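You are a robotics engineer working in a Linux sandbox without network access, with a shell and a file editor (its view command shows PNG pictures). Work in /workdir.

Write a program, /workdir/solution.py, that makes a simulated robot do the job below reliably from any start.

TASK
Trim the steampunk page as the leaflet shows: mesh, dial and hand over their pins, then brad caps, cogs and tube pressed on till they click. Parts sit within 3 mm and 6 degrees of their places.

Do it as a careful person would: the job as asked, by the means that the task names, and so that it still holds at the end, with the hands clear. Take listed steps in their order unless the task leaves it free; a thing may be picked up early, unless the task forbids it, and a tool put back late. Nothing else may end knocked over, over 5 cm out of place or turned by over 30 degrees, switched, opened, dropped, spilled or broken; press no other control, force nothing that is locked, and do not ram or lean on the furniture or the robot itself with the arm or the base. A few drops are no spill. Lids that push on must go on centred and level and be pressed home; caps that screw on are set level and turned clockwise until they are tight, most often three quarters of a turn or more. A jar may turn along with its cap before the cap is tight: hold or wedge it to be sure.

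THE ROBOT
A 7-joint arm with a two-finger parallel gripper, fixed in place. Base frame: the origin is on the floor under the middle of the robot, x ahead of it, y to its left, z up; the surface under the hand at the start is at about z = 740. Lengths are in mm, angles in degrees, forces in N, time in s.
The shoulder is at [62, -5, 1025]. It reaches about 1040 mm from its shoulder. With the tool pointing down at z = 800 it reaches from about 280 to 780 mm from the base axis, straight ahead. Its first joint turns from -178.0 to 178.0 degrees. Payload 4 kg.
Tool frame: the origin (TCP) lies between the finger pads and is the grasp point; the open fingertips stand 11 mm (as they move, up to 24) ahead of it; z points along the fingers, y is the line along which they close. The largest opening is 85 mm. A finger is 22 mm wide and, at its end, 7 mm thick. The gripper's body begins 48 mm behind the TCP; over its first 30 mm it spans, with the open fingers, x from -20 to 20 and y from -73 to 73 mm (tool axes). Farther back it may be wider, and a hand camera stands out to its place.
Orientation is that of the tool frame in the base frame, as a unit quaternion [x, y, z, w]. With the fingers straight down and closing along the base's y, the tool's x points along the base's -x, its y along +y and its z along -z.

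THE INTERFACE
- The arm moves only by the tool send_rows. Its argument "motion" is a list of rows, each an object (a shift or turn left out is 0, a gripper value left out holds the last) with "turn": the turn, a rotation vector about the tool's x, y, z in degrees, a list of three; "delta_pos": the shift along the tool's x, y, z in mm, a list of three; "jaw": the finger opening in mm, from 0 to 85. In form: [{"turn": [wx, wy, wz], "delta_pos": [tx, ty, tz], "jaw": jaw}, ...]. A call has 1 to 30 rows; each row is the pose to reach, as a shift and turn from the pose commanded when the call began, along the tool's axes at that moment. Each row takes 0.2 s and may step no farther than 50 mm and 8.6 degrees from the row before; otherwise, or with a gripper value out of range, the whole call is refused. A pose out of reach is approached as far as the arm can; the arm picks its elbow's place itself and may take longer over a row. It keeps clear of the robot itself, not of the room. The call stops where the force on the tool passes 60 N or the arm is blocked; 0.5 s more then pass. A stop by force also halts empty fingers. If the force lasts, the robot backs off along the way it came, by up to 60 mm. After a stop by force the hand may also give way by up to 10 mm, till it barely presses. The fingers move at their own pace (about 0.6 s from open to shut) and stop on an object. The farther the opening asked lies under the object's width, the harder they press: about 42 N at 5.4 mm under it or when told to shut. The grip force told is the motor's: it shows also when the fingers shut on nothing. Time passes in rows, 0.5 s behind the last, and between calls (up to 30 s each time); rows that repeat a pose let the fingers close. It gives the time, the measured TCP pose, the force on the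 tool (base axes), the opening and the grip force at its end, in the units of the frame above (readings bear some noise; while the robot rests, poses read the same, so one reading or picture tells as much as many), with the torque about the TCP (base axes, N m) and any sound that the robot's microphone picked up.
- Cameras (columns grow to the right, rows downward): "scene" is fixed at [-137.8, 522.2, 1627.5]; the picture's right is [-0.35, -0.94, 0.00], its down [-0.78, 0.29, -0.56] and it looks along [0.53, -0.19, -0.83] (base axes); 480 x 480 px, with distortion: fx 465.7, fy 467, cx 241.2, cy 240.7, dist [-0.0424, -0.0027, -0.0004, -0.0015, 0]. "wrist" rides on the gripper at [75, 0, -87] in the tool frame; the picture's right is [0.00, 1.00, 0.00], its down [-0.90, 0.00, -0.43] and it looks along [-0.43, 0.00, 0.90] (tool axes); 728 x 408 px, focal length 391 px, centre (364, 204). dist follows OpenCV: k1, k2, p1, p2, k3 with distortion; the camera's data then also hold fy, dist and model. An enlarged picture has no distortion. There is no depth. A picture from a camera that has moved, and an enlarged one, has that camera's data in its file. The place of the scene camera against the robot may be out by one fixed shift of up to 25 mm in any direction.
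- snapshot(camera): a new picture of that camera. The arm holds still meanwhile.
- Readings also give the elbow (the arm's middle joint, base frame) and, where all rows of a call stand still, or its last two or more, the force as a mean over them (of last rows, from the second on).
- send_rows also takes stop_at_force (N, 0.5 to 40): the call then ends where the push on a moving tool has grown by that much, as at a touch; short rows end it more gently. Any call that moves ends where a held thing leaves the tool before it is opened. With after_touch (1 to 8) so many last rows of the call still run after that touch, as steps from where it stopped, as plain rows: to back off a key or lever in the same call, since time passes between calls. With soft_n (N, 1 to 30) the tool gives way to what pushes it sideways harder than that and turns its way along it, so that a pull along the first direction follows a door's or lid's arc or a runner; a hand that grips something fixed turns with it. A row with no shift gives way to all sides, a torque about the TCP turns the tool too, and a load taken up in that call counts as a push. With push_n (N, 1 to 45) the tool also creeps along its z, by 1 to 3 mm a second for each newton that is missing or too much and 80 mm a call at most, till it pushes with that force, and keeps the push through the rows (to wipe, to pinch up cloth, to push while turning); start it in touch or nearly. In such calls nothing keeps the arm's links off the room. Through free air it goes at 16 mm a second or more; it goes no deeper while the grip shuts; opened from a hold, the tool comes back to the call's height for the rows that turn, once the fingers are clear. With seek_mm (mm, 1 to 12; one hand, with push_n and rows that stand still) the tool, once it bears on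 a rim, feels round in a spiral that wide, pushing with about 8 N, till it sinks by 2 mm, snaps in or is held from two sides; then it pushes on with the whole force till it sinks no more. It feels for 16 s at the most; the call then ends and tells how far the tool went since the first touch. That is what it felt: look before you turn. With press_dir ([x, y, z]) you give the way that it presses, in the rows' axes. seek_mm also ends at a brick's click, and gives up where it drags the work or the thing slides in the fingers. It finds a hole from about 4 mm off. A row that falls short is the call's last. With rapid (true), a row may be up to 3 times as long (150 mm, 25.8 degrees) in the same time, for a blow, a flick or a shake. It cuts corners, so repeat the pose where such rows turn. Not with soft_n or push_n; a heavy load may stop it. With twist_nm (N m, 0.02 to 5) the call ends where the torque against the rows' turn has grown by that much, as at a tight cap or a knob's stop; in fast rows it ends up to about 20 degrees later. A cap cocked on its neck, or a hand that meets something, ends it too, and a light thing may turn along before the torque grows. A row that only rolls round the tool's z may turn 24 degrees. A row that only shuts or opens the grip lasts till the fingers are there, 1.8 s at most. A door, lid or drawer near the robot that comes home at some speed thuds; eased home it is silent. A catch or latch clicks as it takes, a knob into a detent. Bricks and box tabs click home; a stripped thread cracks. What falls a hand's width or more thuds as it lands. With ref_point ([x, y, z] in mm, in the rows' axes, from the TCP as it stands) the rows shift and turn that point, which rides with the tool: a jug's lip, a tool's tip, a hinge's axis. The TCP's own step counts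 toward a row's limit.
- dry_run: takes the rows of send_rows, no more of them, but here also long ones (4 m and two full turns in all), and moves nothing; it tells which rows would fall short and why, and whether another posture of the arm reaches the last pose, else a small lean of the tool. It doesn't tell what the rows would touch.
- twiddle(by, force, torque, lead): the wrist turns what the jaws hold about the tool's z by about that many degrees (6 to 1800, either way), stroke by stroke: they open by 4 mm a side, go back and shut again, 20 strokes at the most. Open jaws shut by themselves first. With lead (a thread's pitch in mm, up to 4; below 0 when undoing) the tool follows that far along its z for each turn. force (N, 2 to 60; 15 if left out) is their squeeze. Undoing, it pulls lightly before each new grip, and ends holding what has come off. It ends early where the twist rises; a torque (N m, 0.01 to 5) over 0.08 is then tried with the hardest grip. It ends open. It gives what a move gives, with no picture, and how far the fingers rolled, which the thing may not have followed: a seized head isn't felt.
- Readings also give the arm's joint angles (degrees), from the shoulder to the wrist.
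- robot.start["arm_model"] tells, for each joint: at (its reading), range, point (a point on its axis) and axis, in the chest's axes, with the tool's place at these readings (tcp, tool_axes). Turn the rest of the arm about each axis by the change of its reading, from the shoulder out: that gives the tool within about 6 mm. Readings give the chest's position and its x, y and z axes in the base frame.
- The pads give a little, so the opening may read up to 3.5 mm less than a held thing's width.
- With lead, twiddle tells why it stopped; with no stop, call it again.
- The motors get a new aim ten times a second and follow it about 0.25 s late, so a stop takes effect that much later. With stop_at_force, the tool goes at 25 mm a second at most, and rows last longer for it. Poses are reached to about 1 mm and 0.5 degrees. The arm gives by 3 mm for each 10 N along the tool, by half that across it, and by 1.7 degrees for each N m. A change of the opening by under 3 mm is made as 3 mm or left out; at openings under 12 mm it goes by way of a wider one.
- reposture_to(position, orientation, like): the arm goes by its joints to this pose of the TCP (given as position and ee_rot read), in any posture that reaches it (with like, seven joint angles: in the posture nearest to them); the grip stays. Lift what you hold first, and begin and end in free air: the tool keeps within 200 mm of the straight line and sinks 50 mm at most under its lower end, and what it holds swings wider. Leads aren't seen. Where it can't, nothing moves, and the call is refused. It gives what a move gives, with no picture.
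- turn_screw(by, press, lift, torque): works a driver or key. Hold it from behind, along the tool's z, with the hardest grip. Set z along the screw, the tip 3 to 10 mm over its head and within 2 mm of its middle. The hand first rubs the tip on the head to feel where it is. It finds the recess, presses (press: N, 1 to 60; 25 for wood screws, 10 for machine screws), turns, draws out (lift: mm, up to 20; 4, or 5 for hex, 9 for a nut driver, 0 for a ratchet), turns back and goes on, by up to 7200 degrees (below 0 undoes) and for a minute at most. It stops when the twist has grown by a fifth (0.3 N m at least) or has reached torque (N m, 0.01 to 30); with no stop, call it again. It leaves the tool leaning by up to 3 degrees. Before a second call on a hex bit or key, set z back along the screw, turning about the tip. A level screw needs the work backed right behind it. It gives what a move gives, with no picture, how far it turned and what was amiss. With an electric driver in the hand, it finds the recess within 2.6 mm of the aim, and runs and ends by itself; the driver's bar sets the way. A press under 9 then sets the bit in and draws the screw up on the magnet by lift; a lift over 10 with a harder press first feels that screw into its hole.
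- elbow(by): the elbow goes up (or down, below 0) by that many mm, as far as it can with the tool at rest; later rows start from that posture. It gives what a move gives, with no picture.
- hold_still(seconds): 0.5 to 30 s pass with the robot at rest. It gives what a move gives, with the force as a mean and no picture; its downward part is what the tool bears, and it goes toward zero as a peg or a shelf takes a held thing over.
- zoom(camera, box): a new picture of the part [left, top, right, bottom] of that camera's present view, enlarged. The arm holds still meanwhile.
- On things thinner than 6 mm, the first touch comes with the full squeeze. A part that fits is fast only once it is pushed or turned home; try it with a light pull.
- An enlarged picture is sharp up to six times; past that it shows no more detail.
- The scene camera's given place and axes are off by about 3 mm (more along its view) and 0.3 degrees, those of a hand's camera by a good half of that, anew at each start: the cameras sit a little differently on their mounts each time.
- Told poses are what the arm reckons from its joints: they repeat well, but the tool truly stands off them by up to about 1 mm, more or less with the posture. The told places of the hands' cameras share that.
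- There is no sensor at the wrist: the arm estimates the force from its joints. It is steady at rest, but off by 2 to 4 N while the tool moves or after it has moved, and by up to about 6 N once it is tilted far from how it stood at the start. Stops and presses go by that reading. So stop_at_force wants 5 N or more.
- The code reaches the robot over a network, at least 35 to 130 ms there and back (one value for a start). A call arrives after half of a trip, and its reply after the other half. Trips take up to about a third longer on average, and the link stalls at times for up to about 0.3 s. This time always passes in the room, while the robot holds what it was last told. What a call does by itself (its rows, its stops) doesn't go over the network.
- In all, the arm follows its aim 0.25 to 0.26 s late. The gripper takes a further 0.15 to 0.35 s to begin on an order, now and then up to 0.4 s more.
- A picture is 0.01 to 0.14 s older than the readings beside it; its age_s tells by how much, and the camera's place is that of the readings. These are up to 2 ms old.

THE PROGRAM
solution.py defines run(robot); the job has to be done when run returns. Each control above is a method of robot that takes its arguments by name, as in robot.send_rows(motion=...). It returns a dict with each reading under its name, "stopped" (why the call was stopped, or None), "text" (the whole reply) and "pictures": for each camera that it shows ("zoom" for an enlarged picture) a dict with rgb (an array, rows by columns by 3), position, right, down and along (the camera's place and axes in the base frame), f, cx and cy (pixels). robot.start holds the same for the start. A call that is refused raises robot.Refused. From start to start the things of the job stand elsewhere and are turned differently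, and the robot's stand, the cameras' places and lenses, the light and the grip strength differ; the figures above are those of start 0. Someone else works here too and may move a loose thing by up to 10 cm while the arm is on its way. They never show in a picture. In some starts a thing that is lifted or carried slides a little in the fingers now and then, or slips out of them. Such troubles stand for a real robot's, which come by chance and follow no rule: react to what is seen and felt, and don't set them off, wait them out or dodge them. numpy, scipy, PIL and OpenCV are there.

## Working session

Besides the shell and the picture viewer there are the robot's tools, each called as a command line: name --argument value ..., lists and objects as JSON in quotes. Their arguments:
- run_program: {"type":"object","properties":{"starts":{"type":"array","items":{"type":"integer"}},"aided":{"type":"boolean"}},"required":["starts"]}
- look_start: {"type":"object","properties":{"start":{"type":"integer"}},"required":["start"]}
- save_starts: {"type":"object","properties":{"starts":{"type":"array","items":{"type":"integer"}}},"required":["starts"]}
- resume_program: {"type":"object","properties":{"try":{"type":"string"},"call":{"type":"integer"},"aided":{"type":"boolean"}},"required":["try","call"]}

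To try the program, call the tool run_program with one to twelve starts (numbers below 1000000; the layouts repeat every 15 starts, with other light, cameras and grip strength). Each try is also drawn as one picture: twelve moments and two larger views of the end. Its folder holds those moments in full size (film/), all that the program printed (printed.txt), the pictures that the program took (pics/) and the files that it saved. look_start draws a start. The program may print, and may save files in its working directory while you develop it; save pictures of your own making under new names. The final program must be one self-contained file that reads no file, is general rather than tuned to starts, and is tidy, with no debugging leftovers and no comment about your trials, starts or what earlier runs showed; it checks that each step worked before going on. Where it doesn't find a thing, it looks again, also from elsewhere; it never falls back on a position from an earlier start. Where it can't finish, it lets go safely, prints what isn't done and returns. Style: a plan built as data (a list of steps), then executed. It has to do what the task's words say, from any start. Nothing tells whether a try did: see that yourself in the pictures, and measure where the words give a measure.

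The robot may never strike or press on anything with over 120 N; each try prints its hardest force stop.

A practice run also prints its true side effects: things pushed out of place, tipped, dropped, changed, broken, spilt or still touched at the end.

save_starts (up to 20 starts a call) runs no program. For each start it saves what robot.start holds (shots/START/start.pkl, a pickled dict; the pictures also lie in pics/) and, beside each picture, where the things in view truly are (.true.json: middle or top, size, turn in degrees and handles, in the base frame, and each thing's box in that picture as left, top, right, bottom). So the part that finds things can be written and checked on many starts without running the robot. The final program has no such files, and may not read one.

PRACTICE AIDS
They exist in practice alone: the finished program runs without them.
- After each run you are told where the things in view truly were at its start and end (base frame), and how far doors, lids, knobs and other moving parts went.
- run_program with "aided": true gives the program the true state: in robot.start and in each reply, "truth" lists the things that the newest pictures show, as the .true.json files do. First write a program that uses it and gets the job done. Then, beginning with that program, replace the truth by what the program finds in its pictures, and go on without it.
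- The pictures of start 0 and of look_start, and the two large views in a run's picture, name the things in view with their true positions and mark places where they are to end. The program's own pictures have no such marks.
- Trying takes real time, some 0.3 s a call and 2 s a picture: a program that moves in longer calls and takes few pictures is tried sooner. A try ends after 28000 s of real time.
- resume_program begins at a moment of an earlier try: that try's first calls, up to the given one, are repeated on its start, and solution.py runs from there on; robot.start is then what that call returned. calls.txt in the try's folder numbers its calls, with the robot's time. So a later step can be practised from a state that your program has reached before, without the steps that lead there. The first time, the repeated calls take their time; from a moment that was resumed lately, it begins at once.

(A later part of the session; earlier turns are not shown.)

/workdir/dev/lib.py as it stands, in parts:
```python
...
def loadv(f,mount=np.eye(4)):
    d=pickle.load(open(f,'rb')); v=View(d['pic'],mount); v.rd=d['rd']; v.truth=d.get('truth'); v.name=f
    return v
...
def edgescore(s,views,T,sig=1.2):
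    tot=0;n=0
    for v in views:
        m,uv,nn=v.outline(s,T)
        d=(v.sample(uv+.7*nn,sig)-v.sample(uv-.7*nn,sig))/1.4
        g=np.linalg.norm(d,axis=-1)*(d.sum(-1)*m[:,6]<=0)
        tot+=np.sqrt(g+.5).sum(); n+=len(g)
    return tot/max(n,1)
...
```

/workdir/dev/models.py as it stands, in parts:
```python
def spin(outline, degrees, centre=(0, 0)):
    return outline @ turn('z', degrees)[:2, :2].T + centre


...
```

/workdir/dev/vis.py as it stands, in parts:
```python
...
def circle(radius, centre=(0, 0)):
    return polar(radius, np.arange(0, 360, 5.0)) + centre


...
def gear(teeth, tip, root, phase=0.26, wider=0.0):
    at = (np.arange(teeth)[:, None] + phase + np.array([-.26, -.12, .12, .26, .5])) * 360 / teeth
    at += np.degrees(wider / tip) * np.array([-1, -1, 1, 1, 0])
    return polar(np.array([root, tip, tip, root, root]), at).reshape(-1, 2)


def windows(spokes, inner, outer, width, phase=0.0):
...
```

View /workdir/pics/m0.png

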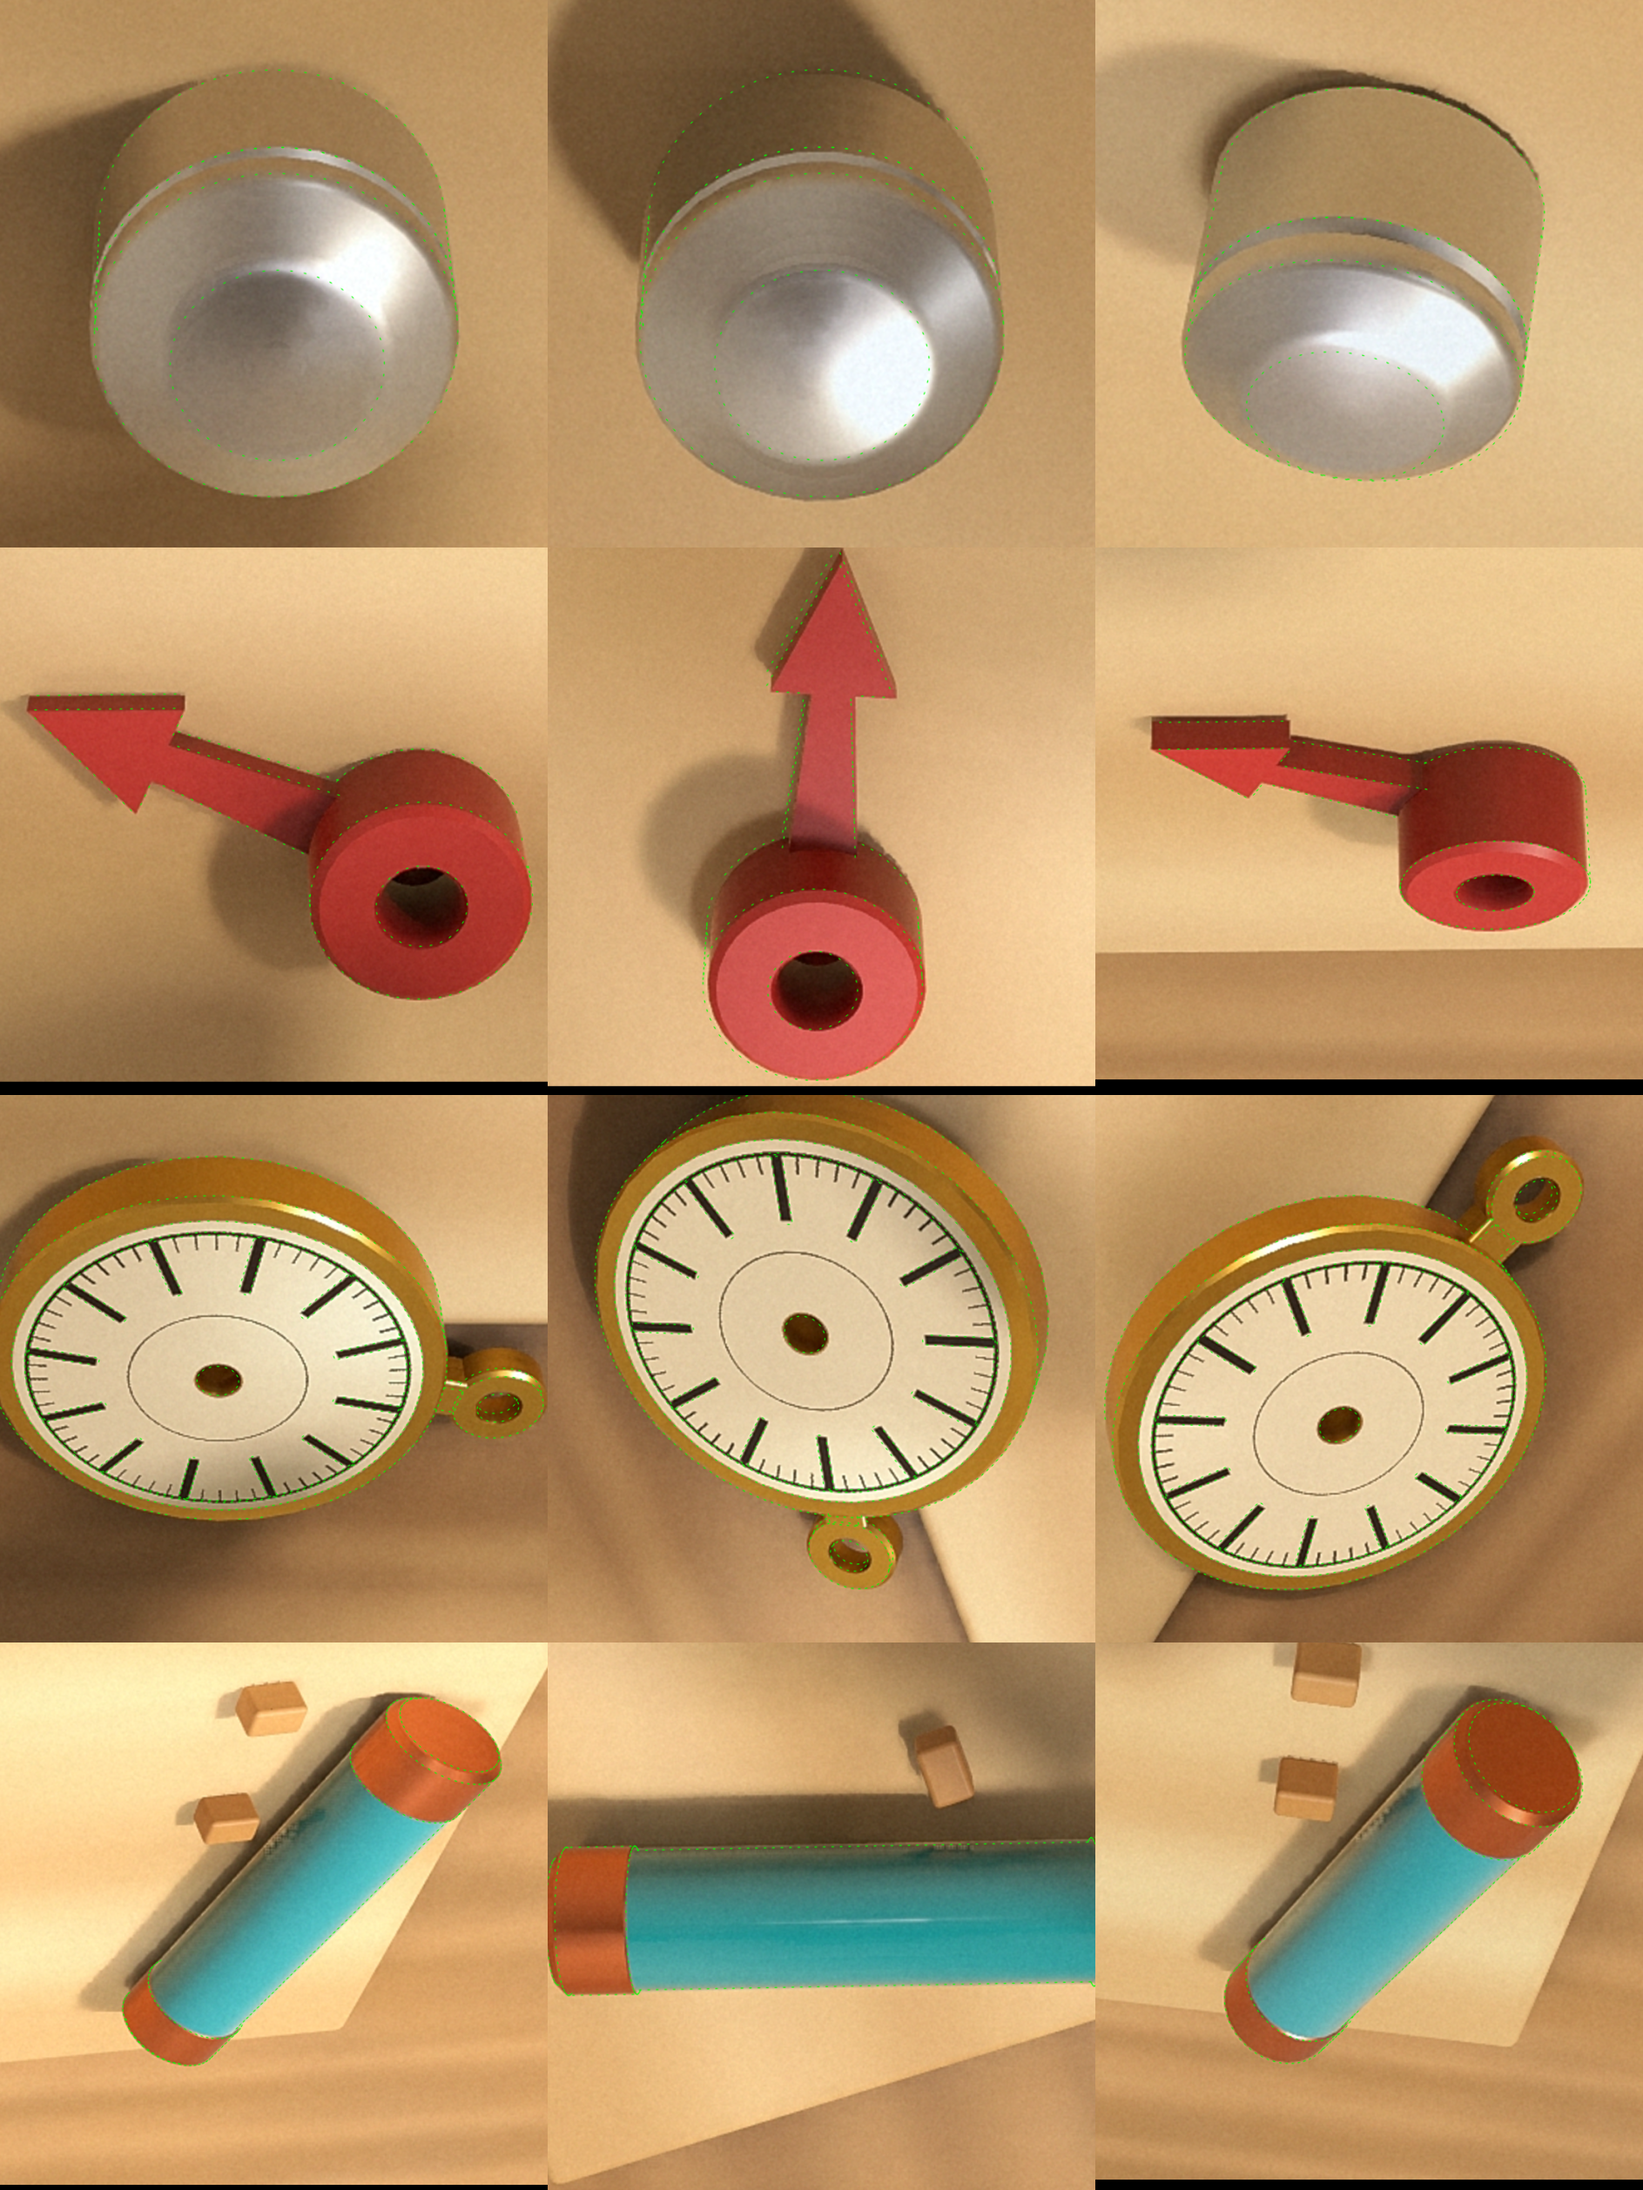

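```bash
cd /workdir; sed -i 's/^        d=(v.sample(uv+.7/        if not len(uv): continue\n        d=(v.sample(uv+.7/' dev/lib.py; time python3 /tmp/t.py
```

```text
{'x': 40.0, 'y': 62.0, 'h': 24.7, 'r': 1.95, 'sh': 2.7, 'rt': 0.5}
{'x': 40.0, 'y': 97.95, 'h': 12.0}
{'x': -50.0, 'y': 71.0, 'h': 10.3}
{'x': -50.0, 'y': -1.0, 'h': 10.2}
{'x': 50.0, 'y': -69.95, 'h': 10.25, 'z0': 1.95}
{'x': 16.4, 'y': -36.4, 'h': 10.1, 'z0': 1.95}
{'x': 44.7, 'y': -16.6, 'h': 10.25, 'z0': 2.0}
{'x': -65.0, 'y': -88.0, 'w': 5.95, 'gap': 14.6, 't': 3.0, 'h': 11.25, 'base': 0.5}
{'x': -27.3, 'y': -88.3, 'w': 6.45, 'gap': 15.3, 't': 3.0, 'h': 11.4, 'base': 1.0}
real	0m26.147s
user	0m25.519s
sys	0m0.646s
```

View /workdir/pics/m0.png

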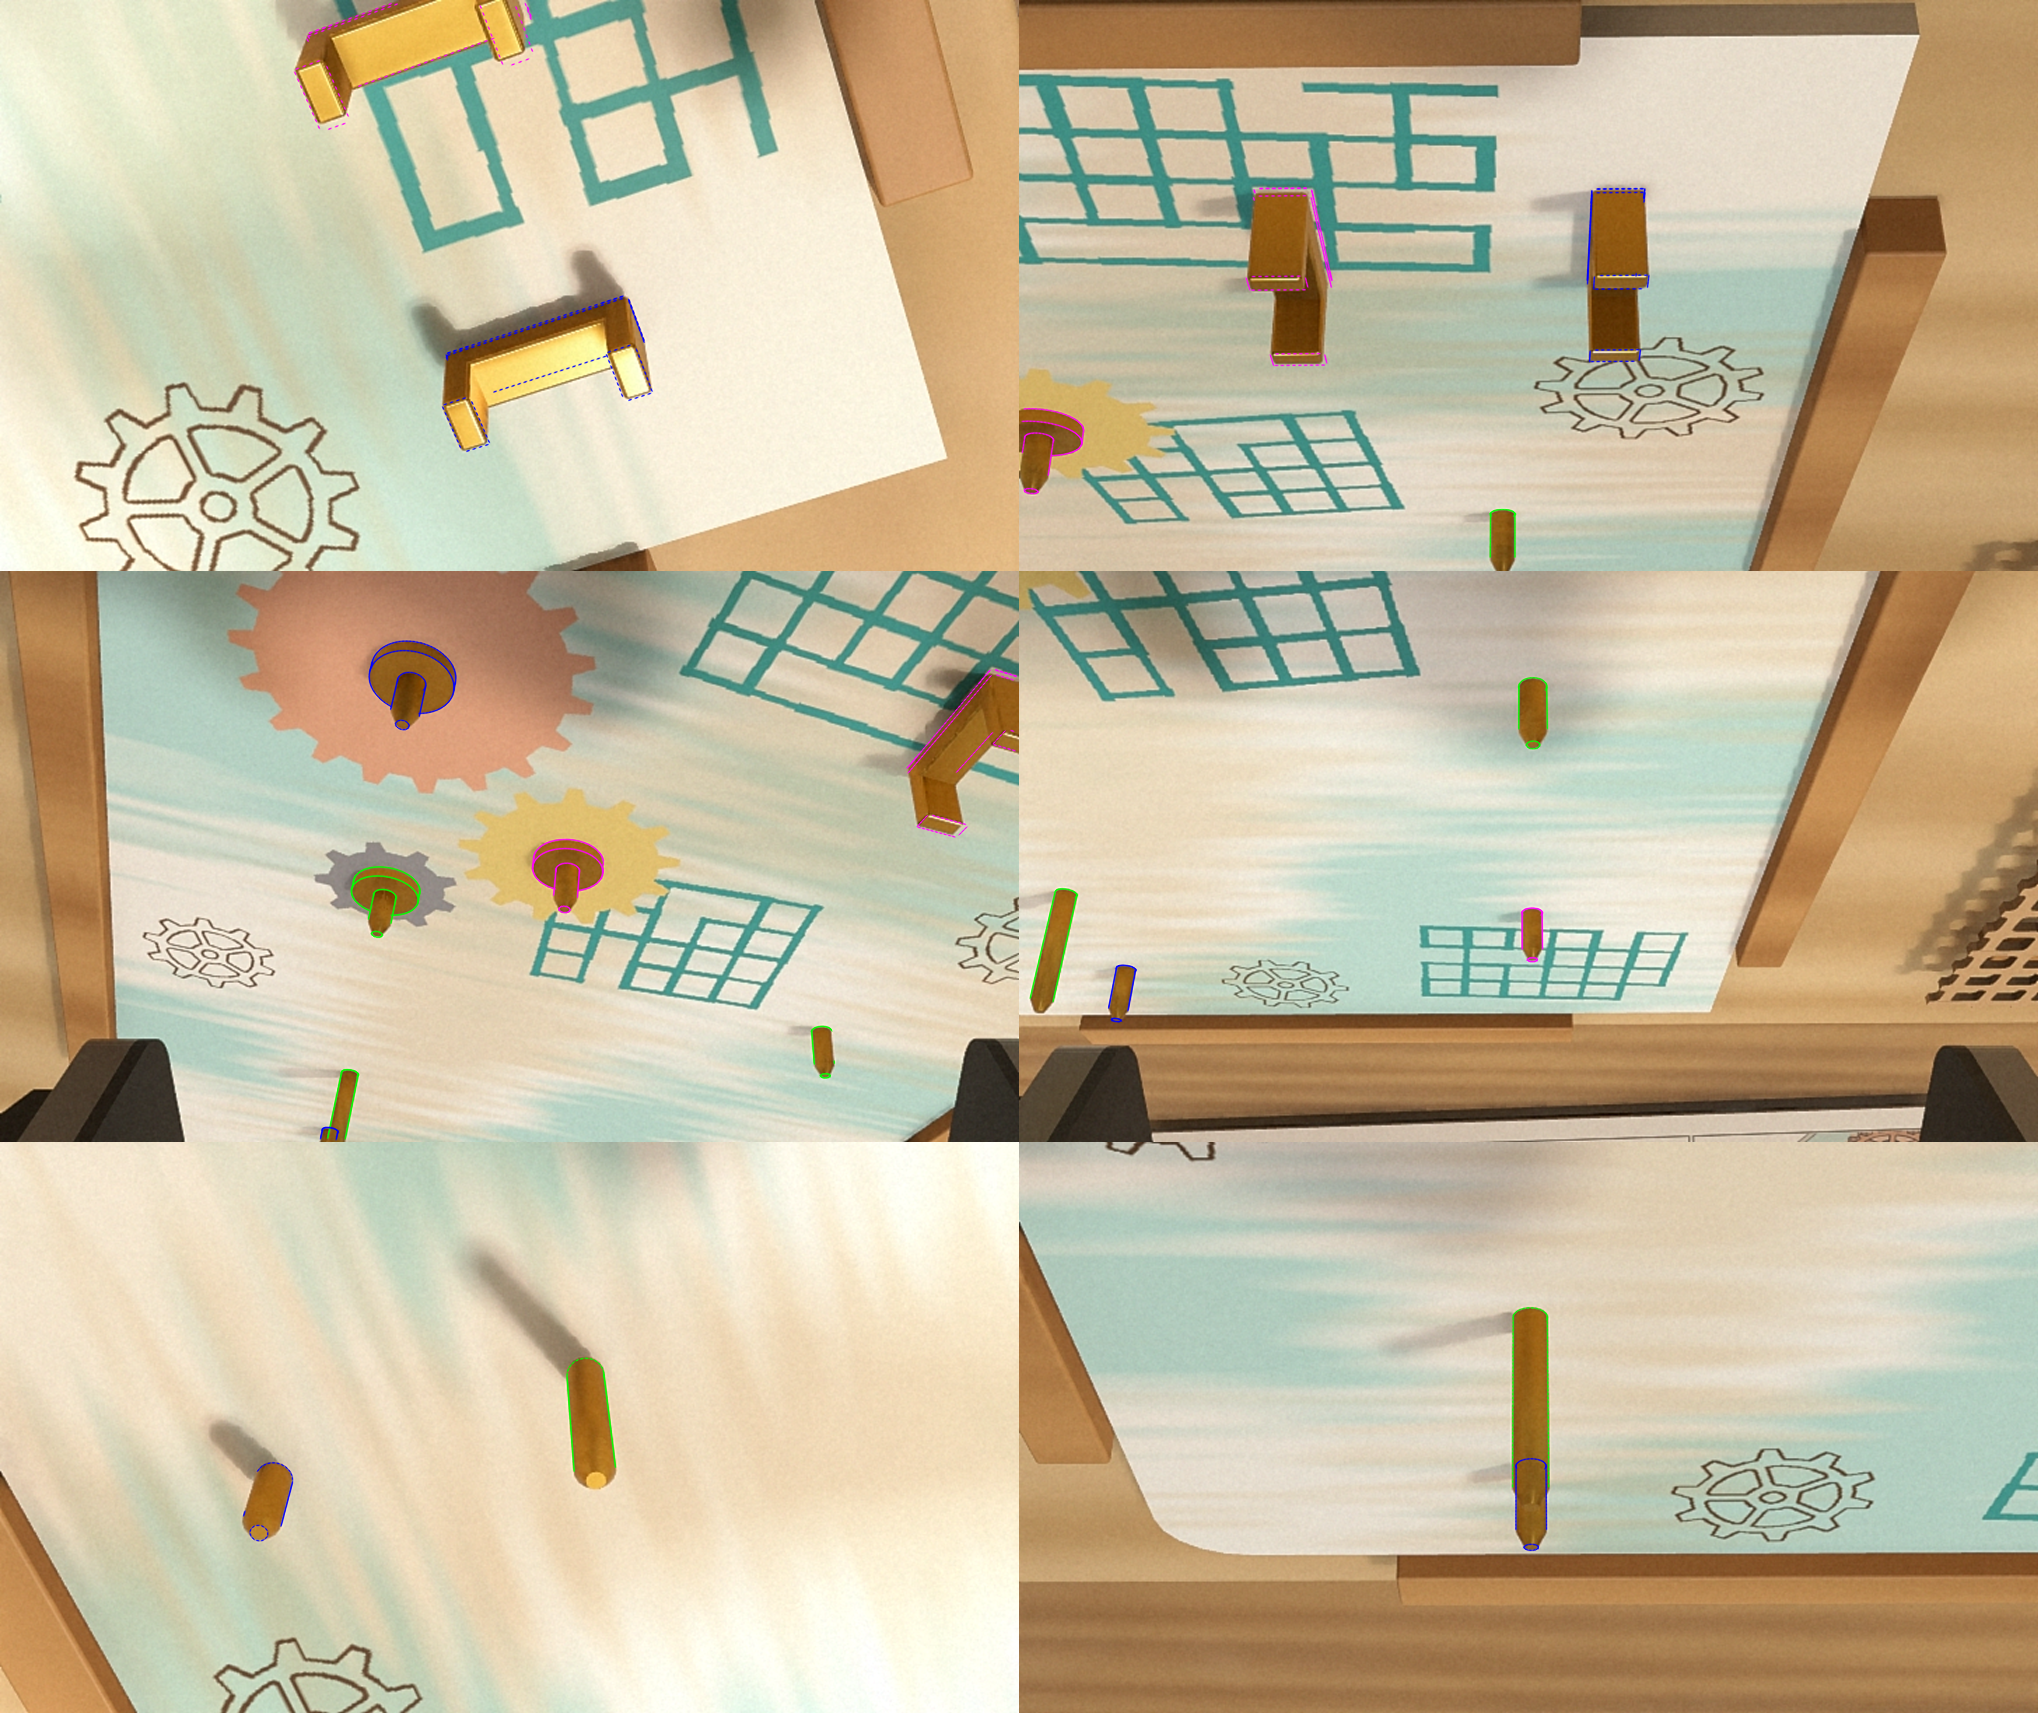

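```bash
cd /workdir; cat > /tmp/t.py <<'EOF'
exec(open('dev/lib.py').read())
v=loadv('runs/003_start10/leafz3.pkl')
# rough homography from the drawn page's corners, then ECC against the measured page mosaic
src=np.float32([[371.5,36],[216,46.5],[228.5,263],[383.5,254.5]])
dst=np.float32([[-93.5,-125.5],[93.5,-125.5],[93.5,125.5],[-93.5,125.5]])
S=5; px=lambda p:np.float32(np.c_[(np.asarray(p)[:,0]+100)*S,(135-np.asarray(p)[:,1])*S])
H=cv2.getPerspectiveTransform(src,px(dst))
im=cv2.warpPerspective(v.rgb,H,(200*S,270*S),flags=cv2.INTER_CUBIC)
def poly(p,c=(0,255,0)): cv2.polylines(im,[np.round(px(p)*16).astype(np.int32)],True,c,1,cv2.LINE_AA,4)
for c,g,w in [((50,-70),(18,27,23.5),(6,8,19.6,3.3)),((16.4,-36.4),(13,20,16.5),(5,8,13.6,2.6)),((44.7,-16.6),(9,14,11.25),(0,0,0,0))]:
    for o in [gear(*g)]+windows(*w): poly(o+c)
poly(spin(np.array([(5,-2),(16,-1.25),(16,-3.6),(24,0),(16,3.6),(16,1.25),(5,2)]),30,(40,62)))
poly(circle(27.5,(40,62))); poly(box(58,14,(-46,-88))); poly(box(50,86,(-50,35)))
cv2.imwrite('pics/m1.png',im[...,::-1])
EOF
python3 /tmp/t.py
```

```text
(no output)
```

View /workdir/pics/m1.png

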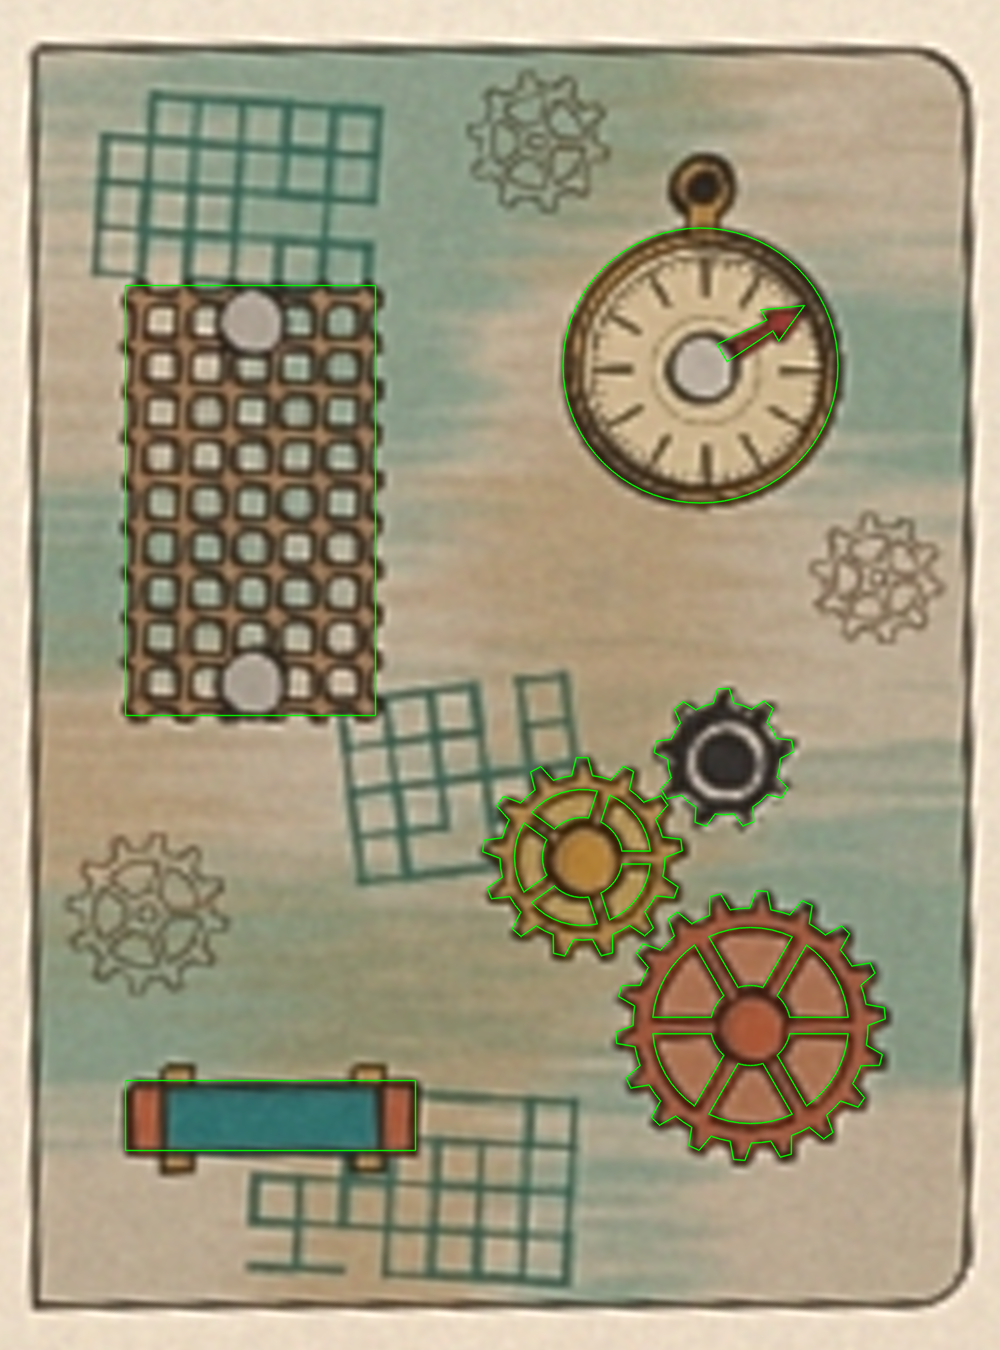

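```bash
cd /workdir; ls; ls dev runs pics | head -100; cat dev/head.py dev/kin.py dev/arm0.py
```

```text
dev
pics
runs
shots
solution.py
start0
dev:
arm0.py
ba.py
base.py
cal.pkl
head.py
kin.py
lib.py
models.py
mont.py
page3.pkl
vis.py

pics:
all_scene.png
leaf.png
m0.png
m1.png
m2.png
m3.png
m4.png
m5.png
page_ortho.png

runs:
002_start1
003_start10
004_start10
005_start3
import math, pickle, time
import cv2
import numpy as np
from scipy import ndimage
from scipy.optimize import least_squares
from scipy.spatial.transform import Rotation as Rot


def pose(R=np.eye(3), t=(0, 0, 0)):
    T = np.eye(4)
    T[:3, :3], T[:3, 3] = R, t
    return T


def turn(axis, degrees):
    return Rot.from_euler(axis, degrees, degrees=True).as_matrix()


def apply(T, points):
    return np.asarray(points, float) @ T[:3, :3].T + T[:3, 3]

def down(yaw, tilt=0):
    return turn('z', yaw) @ turn('y', -tilt) @ np.diag([-1., 1., -1.])
class Kinematics:
    """The arm's geometry: where the tool is for given joints, and good joints for a pose."""

    def __init__(self, start):
        m = start['arm_model']
        axes, origin = np.array(start['chest axes'], float).T, np.array(start['chest position'], float)
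        self.q0 = np.radians(m['at'])
        self.limit = np.radians(m['range'])
        self.point = np.array(m['point']) @ axes.T + origin
        self.axis = np.array(m['axis']) @ axes.T
        self.axis /= np.linalg.norm(self.axis, axis=1)[:, None]
        self.tool = pose(Rot.from_quat(start['ee_rot']).as_matrix(), start['position'])

    def forward(self, q):
        """Tool pose, and the points and axes of the joints."""
        turns = Rot.from_rotvec(self.axis * (q - self.q0)[:, None]).as_matrix()
        R, t = np.eye(3), np.zeros(3)
        points, axes = np.empty((7, 3)), np.empty((7, 3))
        for i in range(7):
            points[i], axes[i] = R @ self.point[i] + t, R @ self.axis[i]
            R = R @ turns[i]
            t = points[i] - R @ self.point[i]
        return pose(R, t) @ self.tool, points, axes

    def solve(self, T, q, margin=4.0, tidy=0.0):
        """Joints near q for the pose T, or None. tidy pulls the elbow upright."""
        lo, hi = self.limit[:, 0] + np.radians(margin), self.limit[:, 1] - np.radians(margin)
        lo[3] += np.radians(8)
        q = np.clip(q, lo, hi)
        for k in range(40):
            now, points, axes = self.forward(q)
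            err = np.r_[(T[:3, 3] - now[:3, 3]) / 400, Rot.from_matrix(T[:3, :3] @ now[:3, :3].T).as_rotvec()]
            if np.abs(err).max() < 1e-3 and (k > 6 or not tidy):
                return q
            J = np.vstack([np.cross(axes, now[:3, 3] - points).T / 400, axes.T])
            pull = np.zeros(7)
            pull[2] = -tidy * q[2] * (k < 6)
            for _ in range(2):
                step = pull + J.T @ np.linalg.solve(J @ J.T + 1e-4 * np.eye(6), err - J @ pull)
                stuck = ((q <= lo) & (step < 0)) | ((q >= hi) & (step > 0))
                if not stuck.any():
                    break
                J[:, stuck], pull[stuck] = 0, 0
            q = np.clip(q + step * min(1, 0.5 / (np.abs(step).max() + 1e-9)), lo, hi)
        return None

    def posture(self, T):
        """The elbow-up joints for the pose T, or None."""
        wrist = T[:3, 3] - T[:3, 2] * np.linalg.norm(self.tool[:3, 3] - self.point[5]) - self.point[0]
        q = np.radians([np.degrees(np.arctan2(wrist[1], wrist[0])), 35, 0, 85, 0, 60, 0])
        now = self.forward(q)[0]
        best = None
        rel = now[:3, :3].T @ T[:3, :3]
        roll = np.arctan2(rel[1, 0] - rel[0, 1], rel[0, 0] + rel[1, 1]) * np.sign(self.axis[6] @ self.tool[:3, 2])
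        for r in [roll] + ([-np.sign(roll) * 3.0] if abs(roll) > 2.2 else []):
            q[6] = r
            found = self.solve(T, q.copy(), tidy=1.0)
            if found is not None and (best is None or self.strain(found) < self.strain(best)):
                best = found
        return best

    def strain(self, q):
        """How awkward a posture is: elbow swung out, joints near their ends."""
        room = np.degrees(np.minimum(q - self.limit[:, 0], self.limit[:, 1] - q))
        return abs(np.degrees(q[2])) / 30 + np.sum(np.maximum(0, 1 - room / 25) ** 2) * 2
def proj(pic, P):
    d = np.asarray(P, float) - pic['position']
    z = d @ pic['along']
    return np.stack([pic['cx'] + pic['f']*(d @ pic['right'])/z, pic['cy'] + pic['f']*(d @ pic['down'])/z], -1)
CAMP = np.array([75., 0, -87]); CAMA = np.array([-0.4305, 0, 0.9026]); CAMD=np.array([-0.9026,0,-0.4305]); CAMR=np.array([0,1.,0])
class Arm:
    def __init__(s, robot):
        s.r = robot; s.last = robot.start; s.K=Kinematics(robot.start)
        s.p, s.R = s.meas()
    def meas(s):
        return np.array(s.last['position'], float), Rot.from_quat(s.last['ee_rot']).as_matrix()
    def go(s, p, R=None, jaw=None, step=45, astep=8, hold=1, **kw):
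        R = s.R if R is None else R
        p = np.array(p, float)
        while True:
            d = s.R.T @ (p - s.p); w = Rot.from_matrix(s.R.T @ R).as_rotvec(degrees=True)
            n = max(1, math.ceil(np.linalg.norm(d)/step), math.ceil(np.linalg.norm(w)/astep))
            m = min(n, 26)
            rows = [dict(delta_pos=(d*k/n).tolist(), turn=(w*k/n).tolist()) for k in range(1, m+1)]
            if jaw is not None:
                for r in rows: r['jaw'] = jaw
            if m == n: rows += [dict(rows[-1]) for _ in range(hold)]
            s.last = s.r.send_rows(motion=rows, **kw)
            s.p = s.p + s.R @ d*m/n
            s.R = s.R @ Rot.from_rotvec(w*m/n, degrees=True).as_matrix()
            if s.last['stopped'] or np.linalg.norm(s.meas()[0]-s.p) > 5:
                print('STOP', s.p, s.last['stopped'], s.last['text']); s.p, s.R = s.meas(); break
            if m == n: break
        return s.last
    def jump(s, p, R):
        q=s.K.posture(pose(R,p))
        if q is None: print('no posture',p); return None
        t=s.last['t']
        try:
            s.last=s.r.reposture_to(position=[float(x) for x in p], orientation=Rot.from_matrix(R).as_quat().tolist(), like=np.degrees(q).tolist())
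        except s.r.Refused as e:
            print('refused',p,e); return None
        s.p,s.R=np.array(p,float),R
        mp,mR=s.meas()
        print('jump %.1fs'%(s.last['t']-t),(mp-p).round(1),Rot.from_matrix(R.T@mR).as_rotvec(degrees=True).round(2),(np.array(s.last['joint angles'])-np.degrees(q)).round(),s.last['stopped'])
        return s.last
    def snap(s, name, cam='wrist', box=None):
        r = s.r.snapshot(camera=cam) if box is None else s.r.zoom(camera=cam, box=[float(b) for b in box])
        pic = r['pictures']['zoom' if box is not None else cam]
        pickle.dump(dict(pic=pic, rd={k: v for k, v in s.last.items() if k != 'pictures'}, truth=r.get('truth')), open(name+'.pkl', 'wb'))
        return pic
    def zoomat(s, name, P, k):
        p,R = s.meas()
        pic = dict(position=p+R@CAMP, right=R@CAMR, down=R@CAMD, along=R@CAMA, f=390.9, cx=364, cy=204)
        u,v = proj(pic, P); w=364/k; h=204/k
        u=np.clip(u,w,728-w); v=np.clip(v,h,408-h)
        return s.snap(name, box=[u-w,v-h,u+w,v+h])
    def aim(s, P, yaw, tilt, dist):
        R = down(yaw, tilt)
        return s.jump(np.array(P,float) - R@(CAMP+CAMA*dist), R)
```

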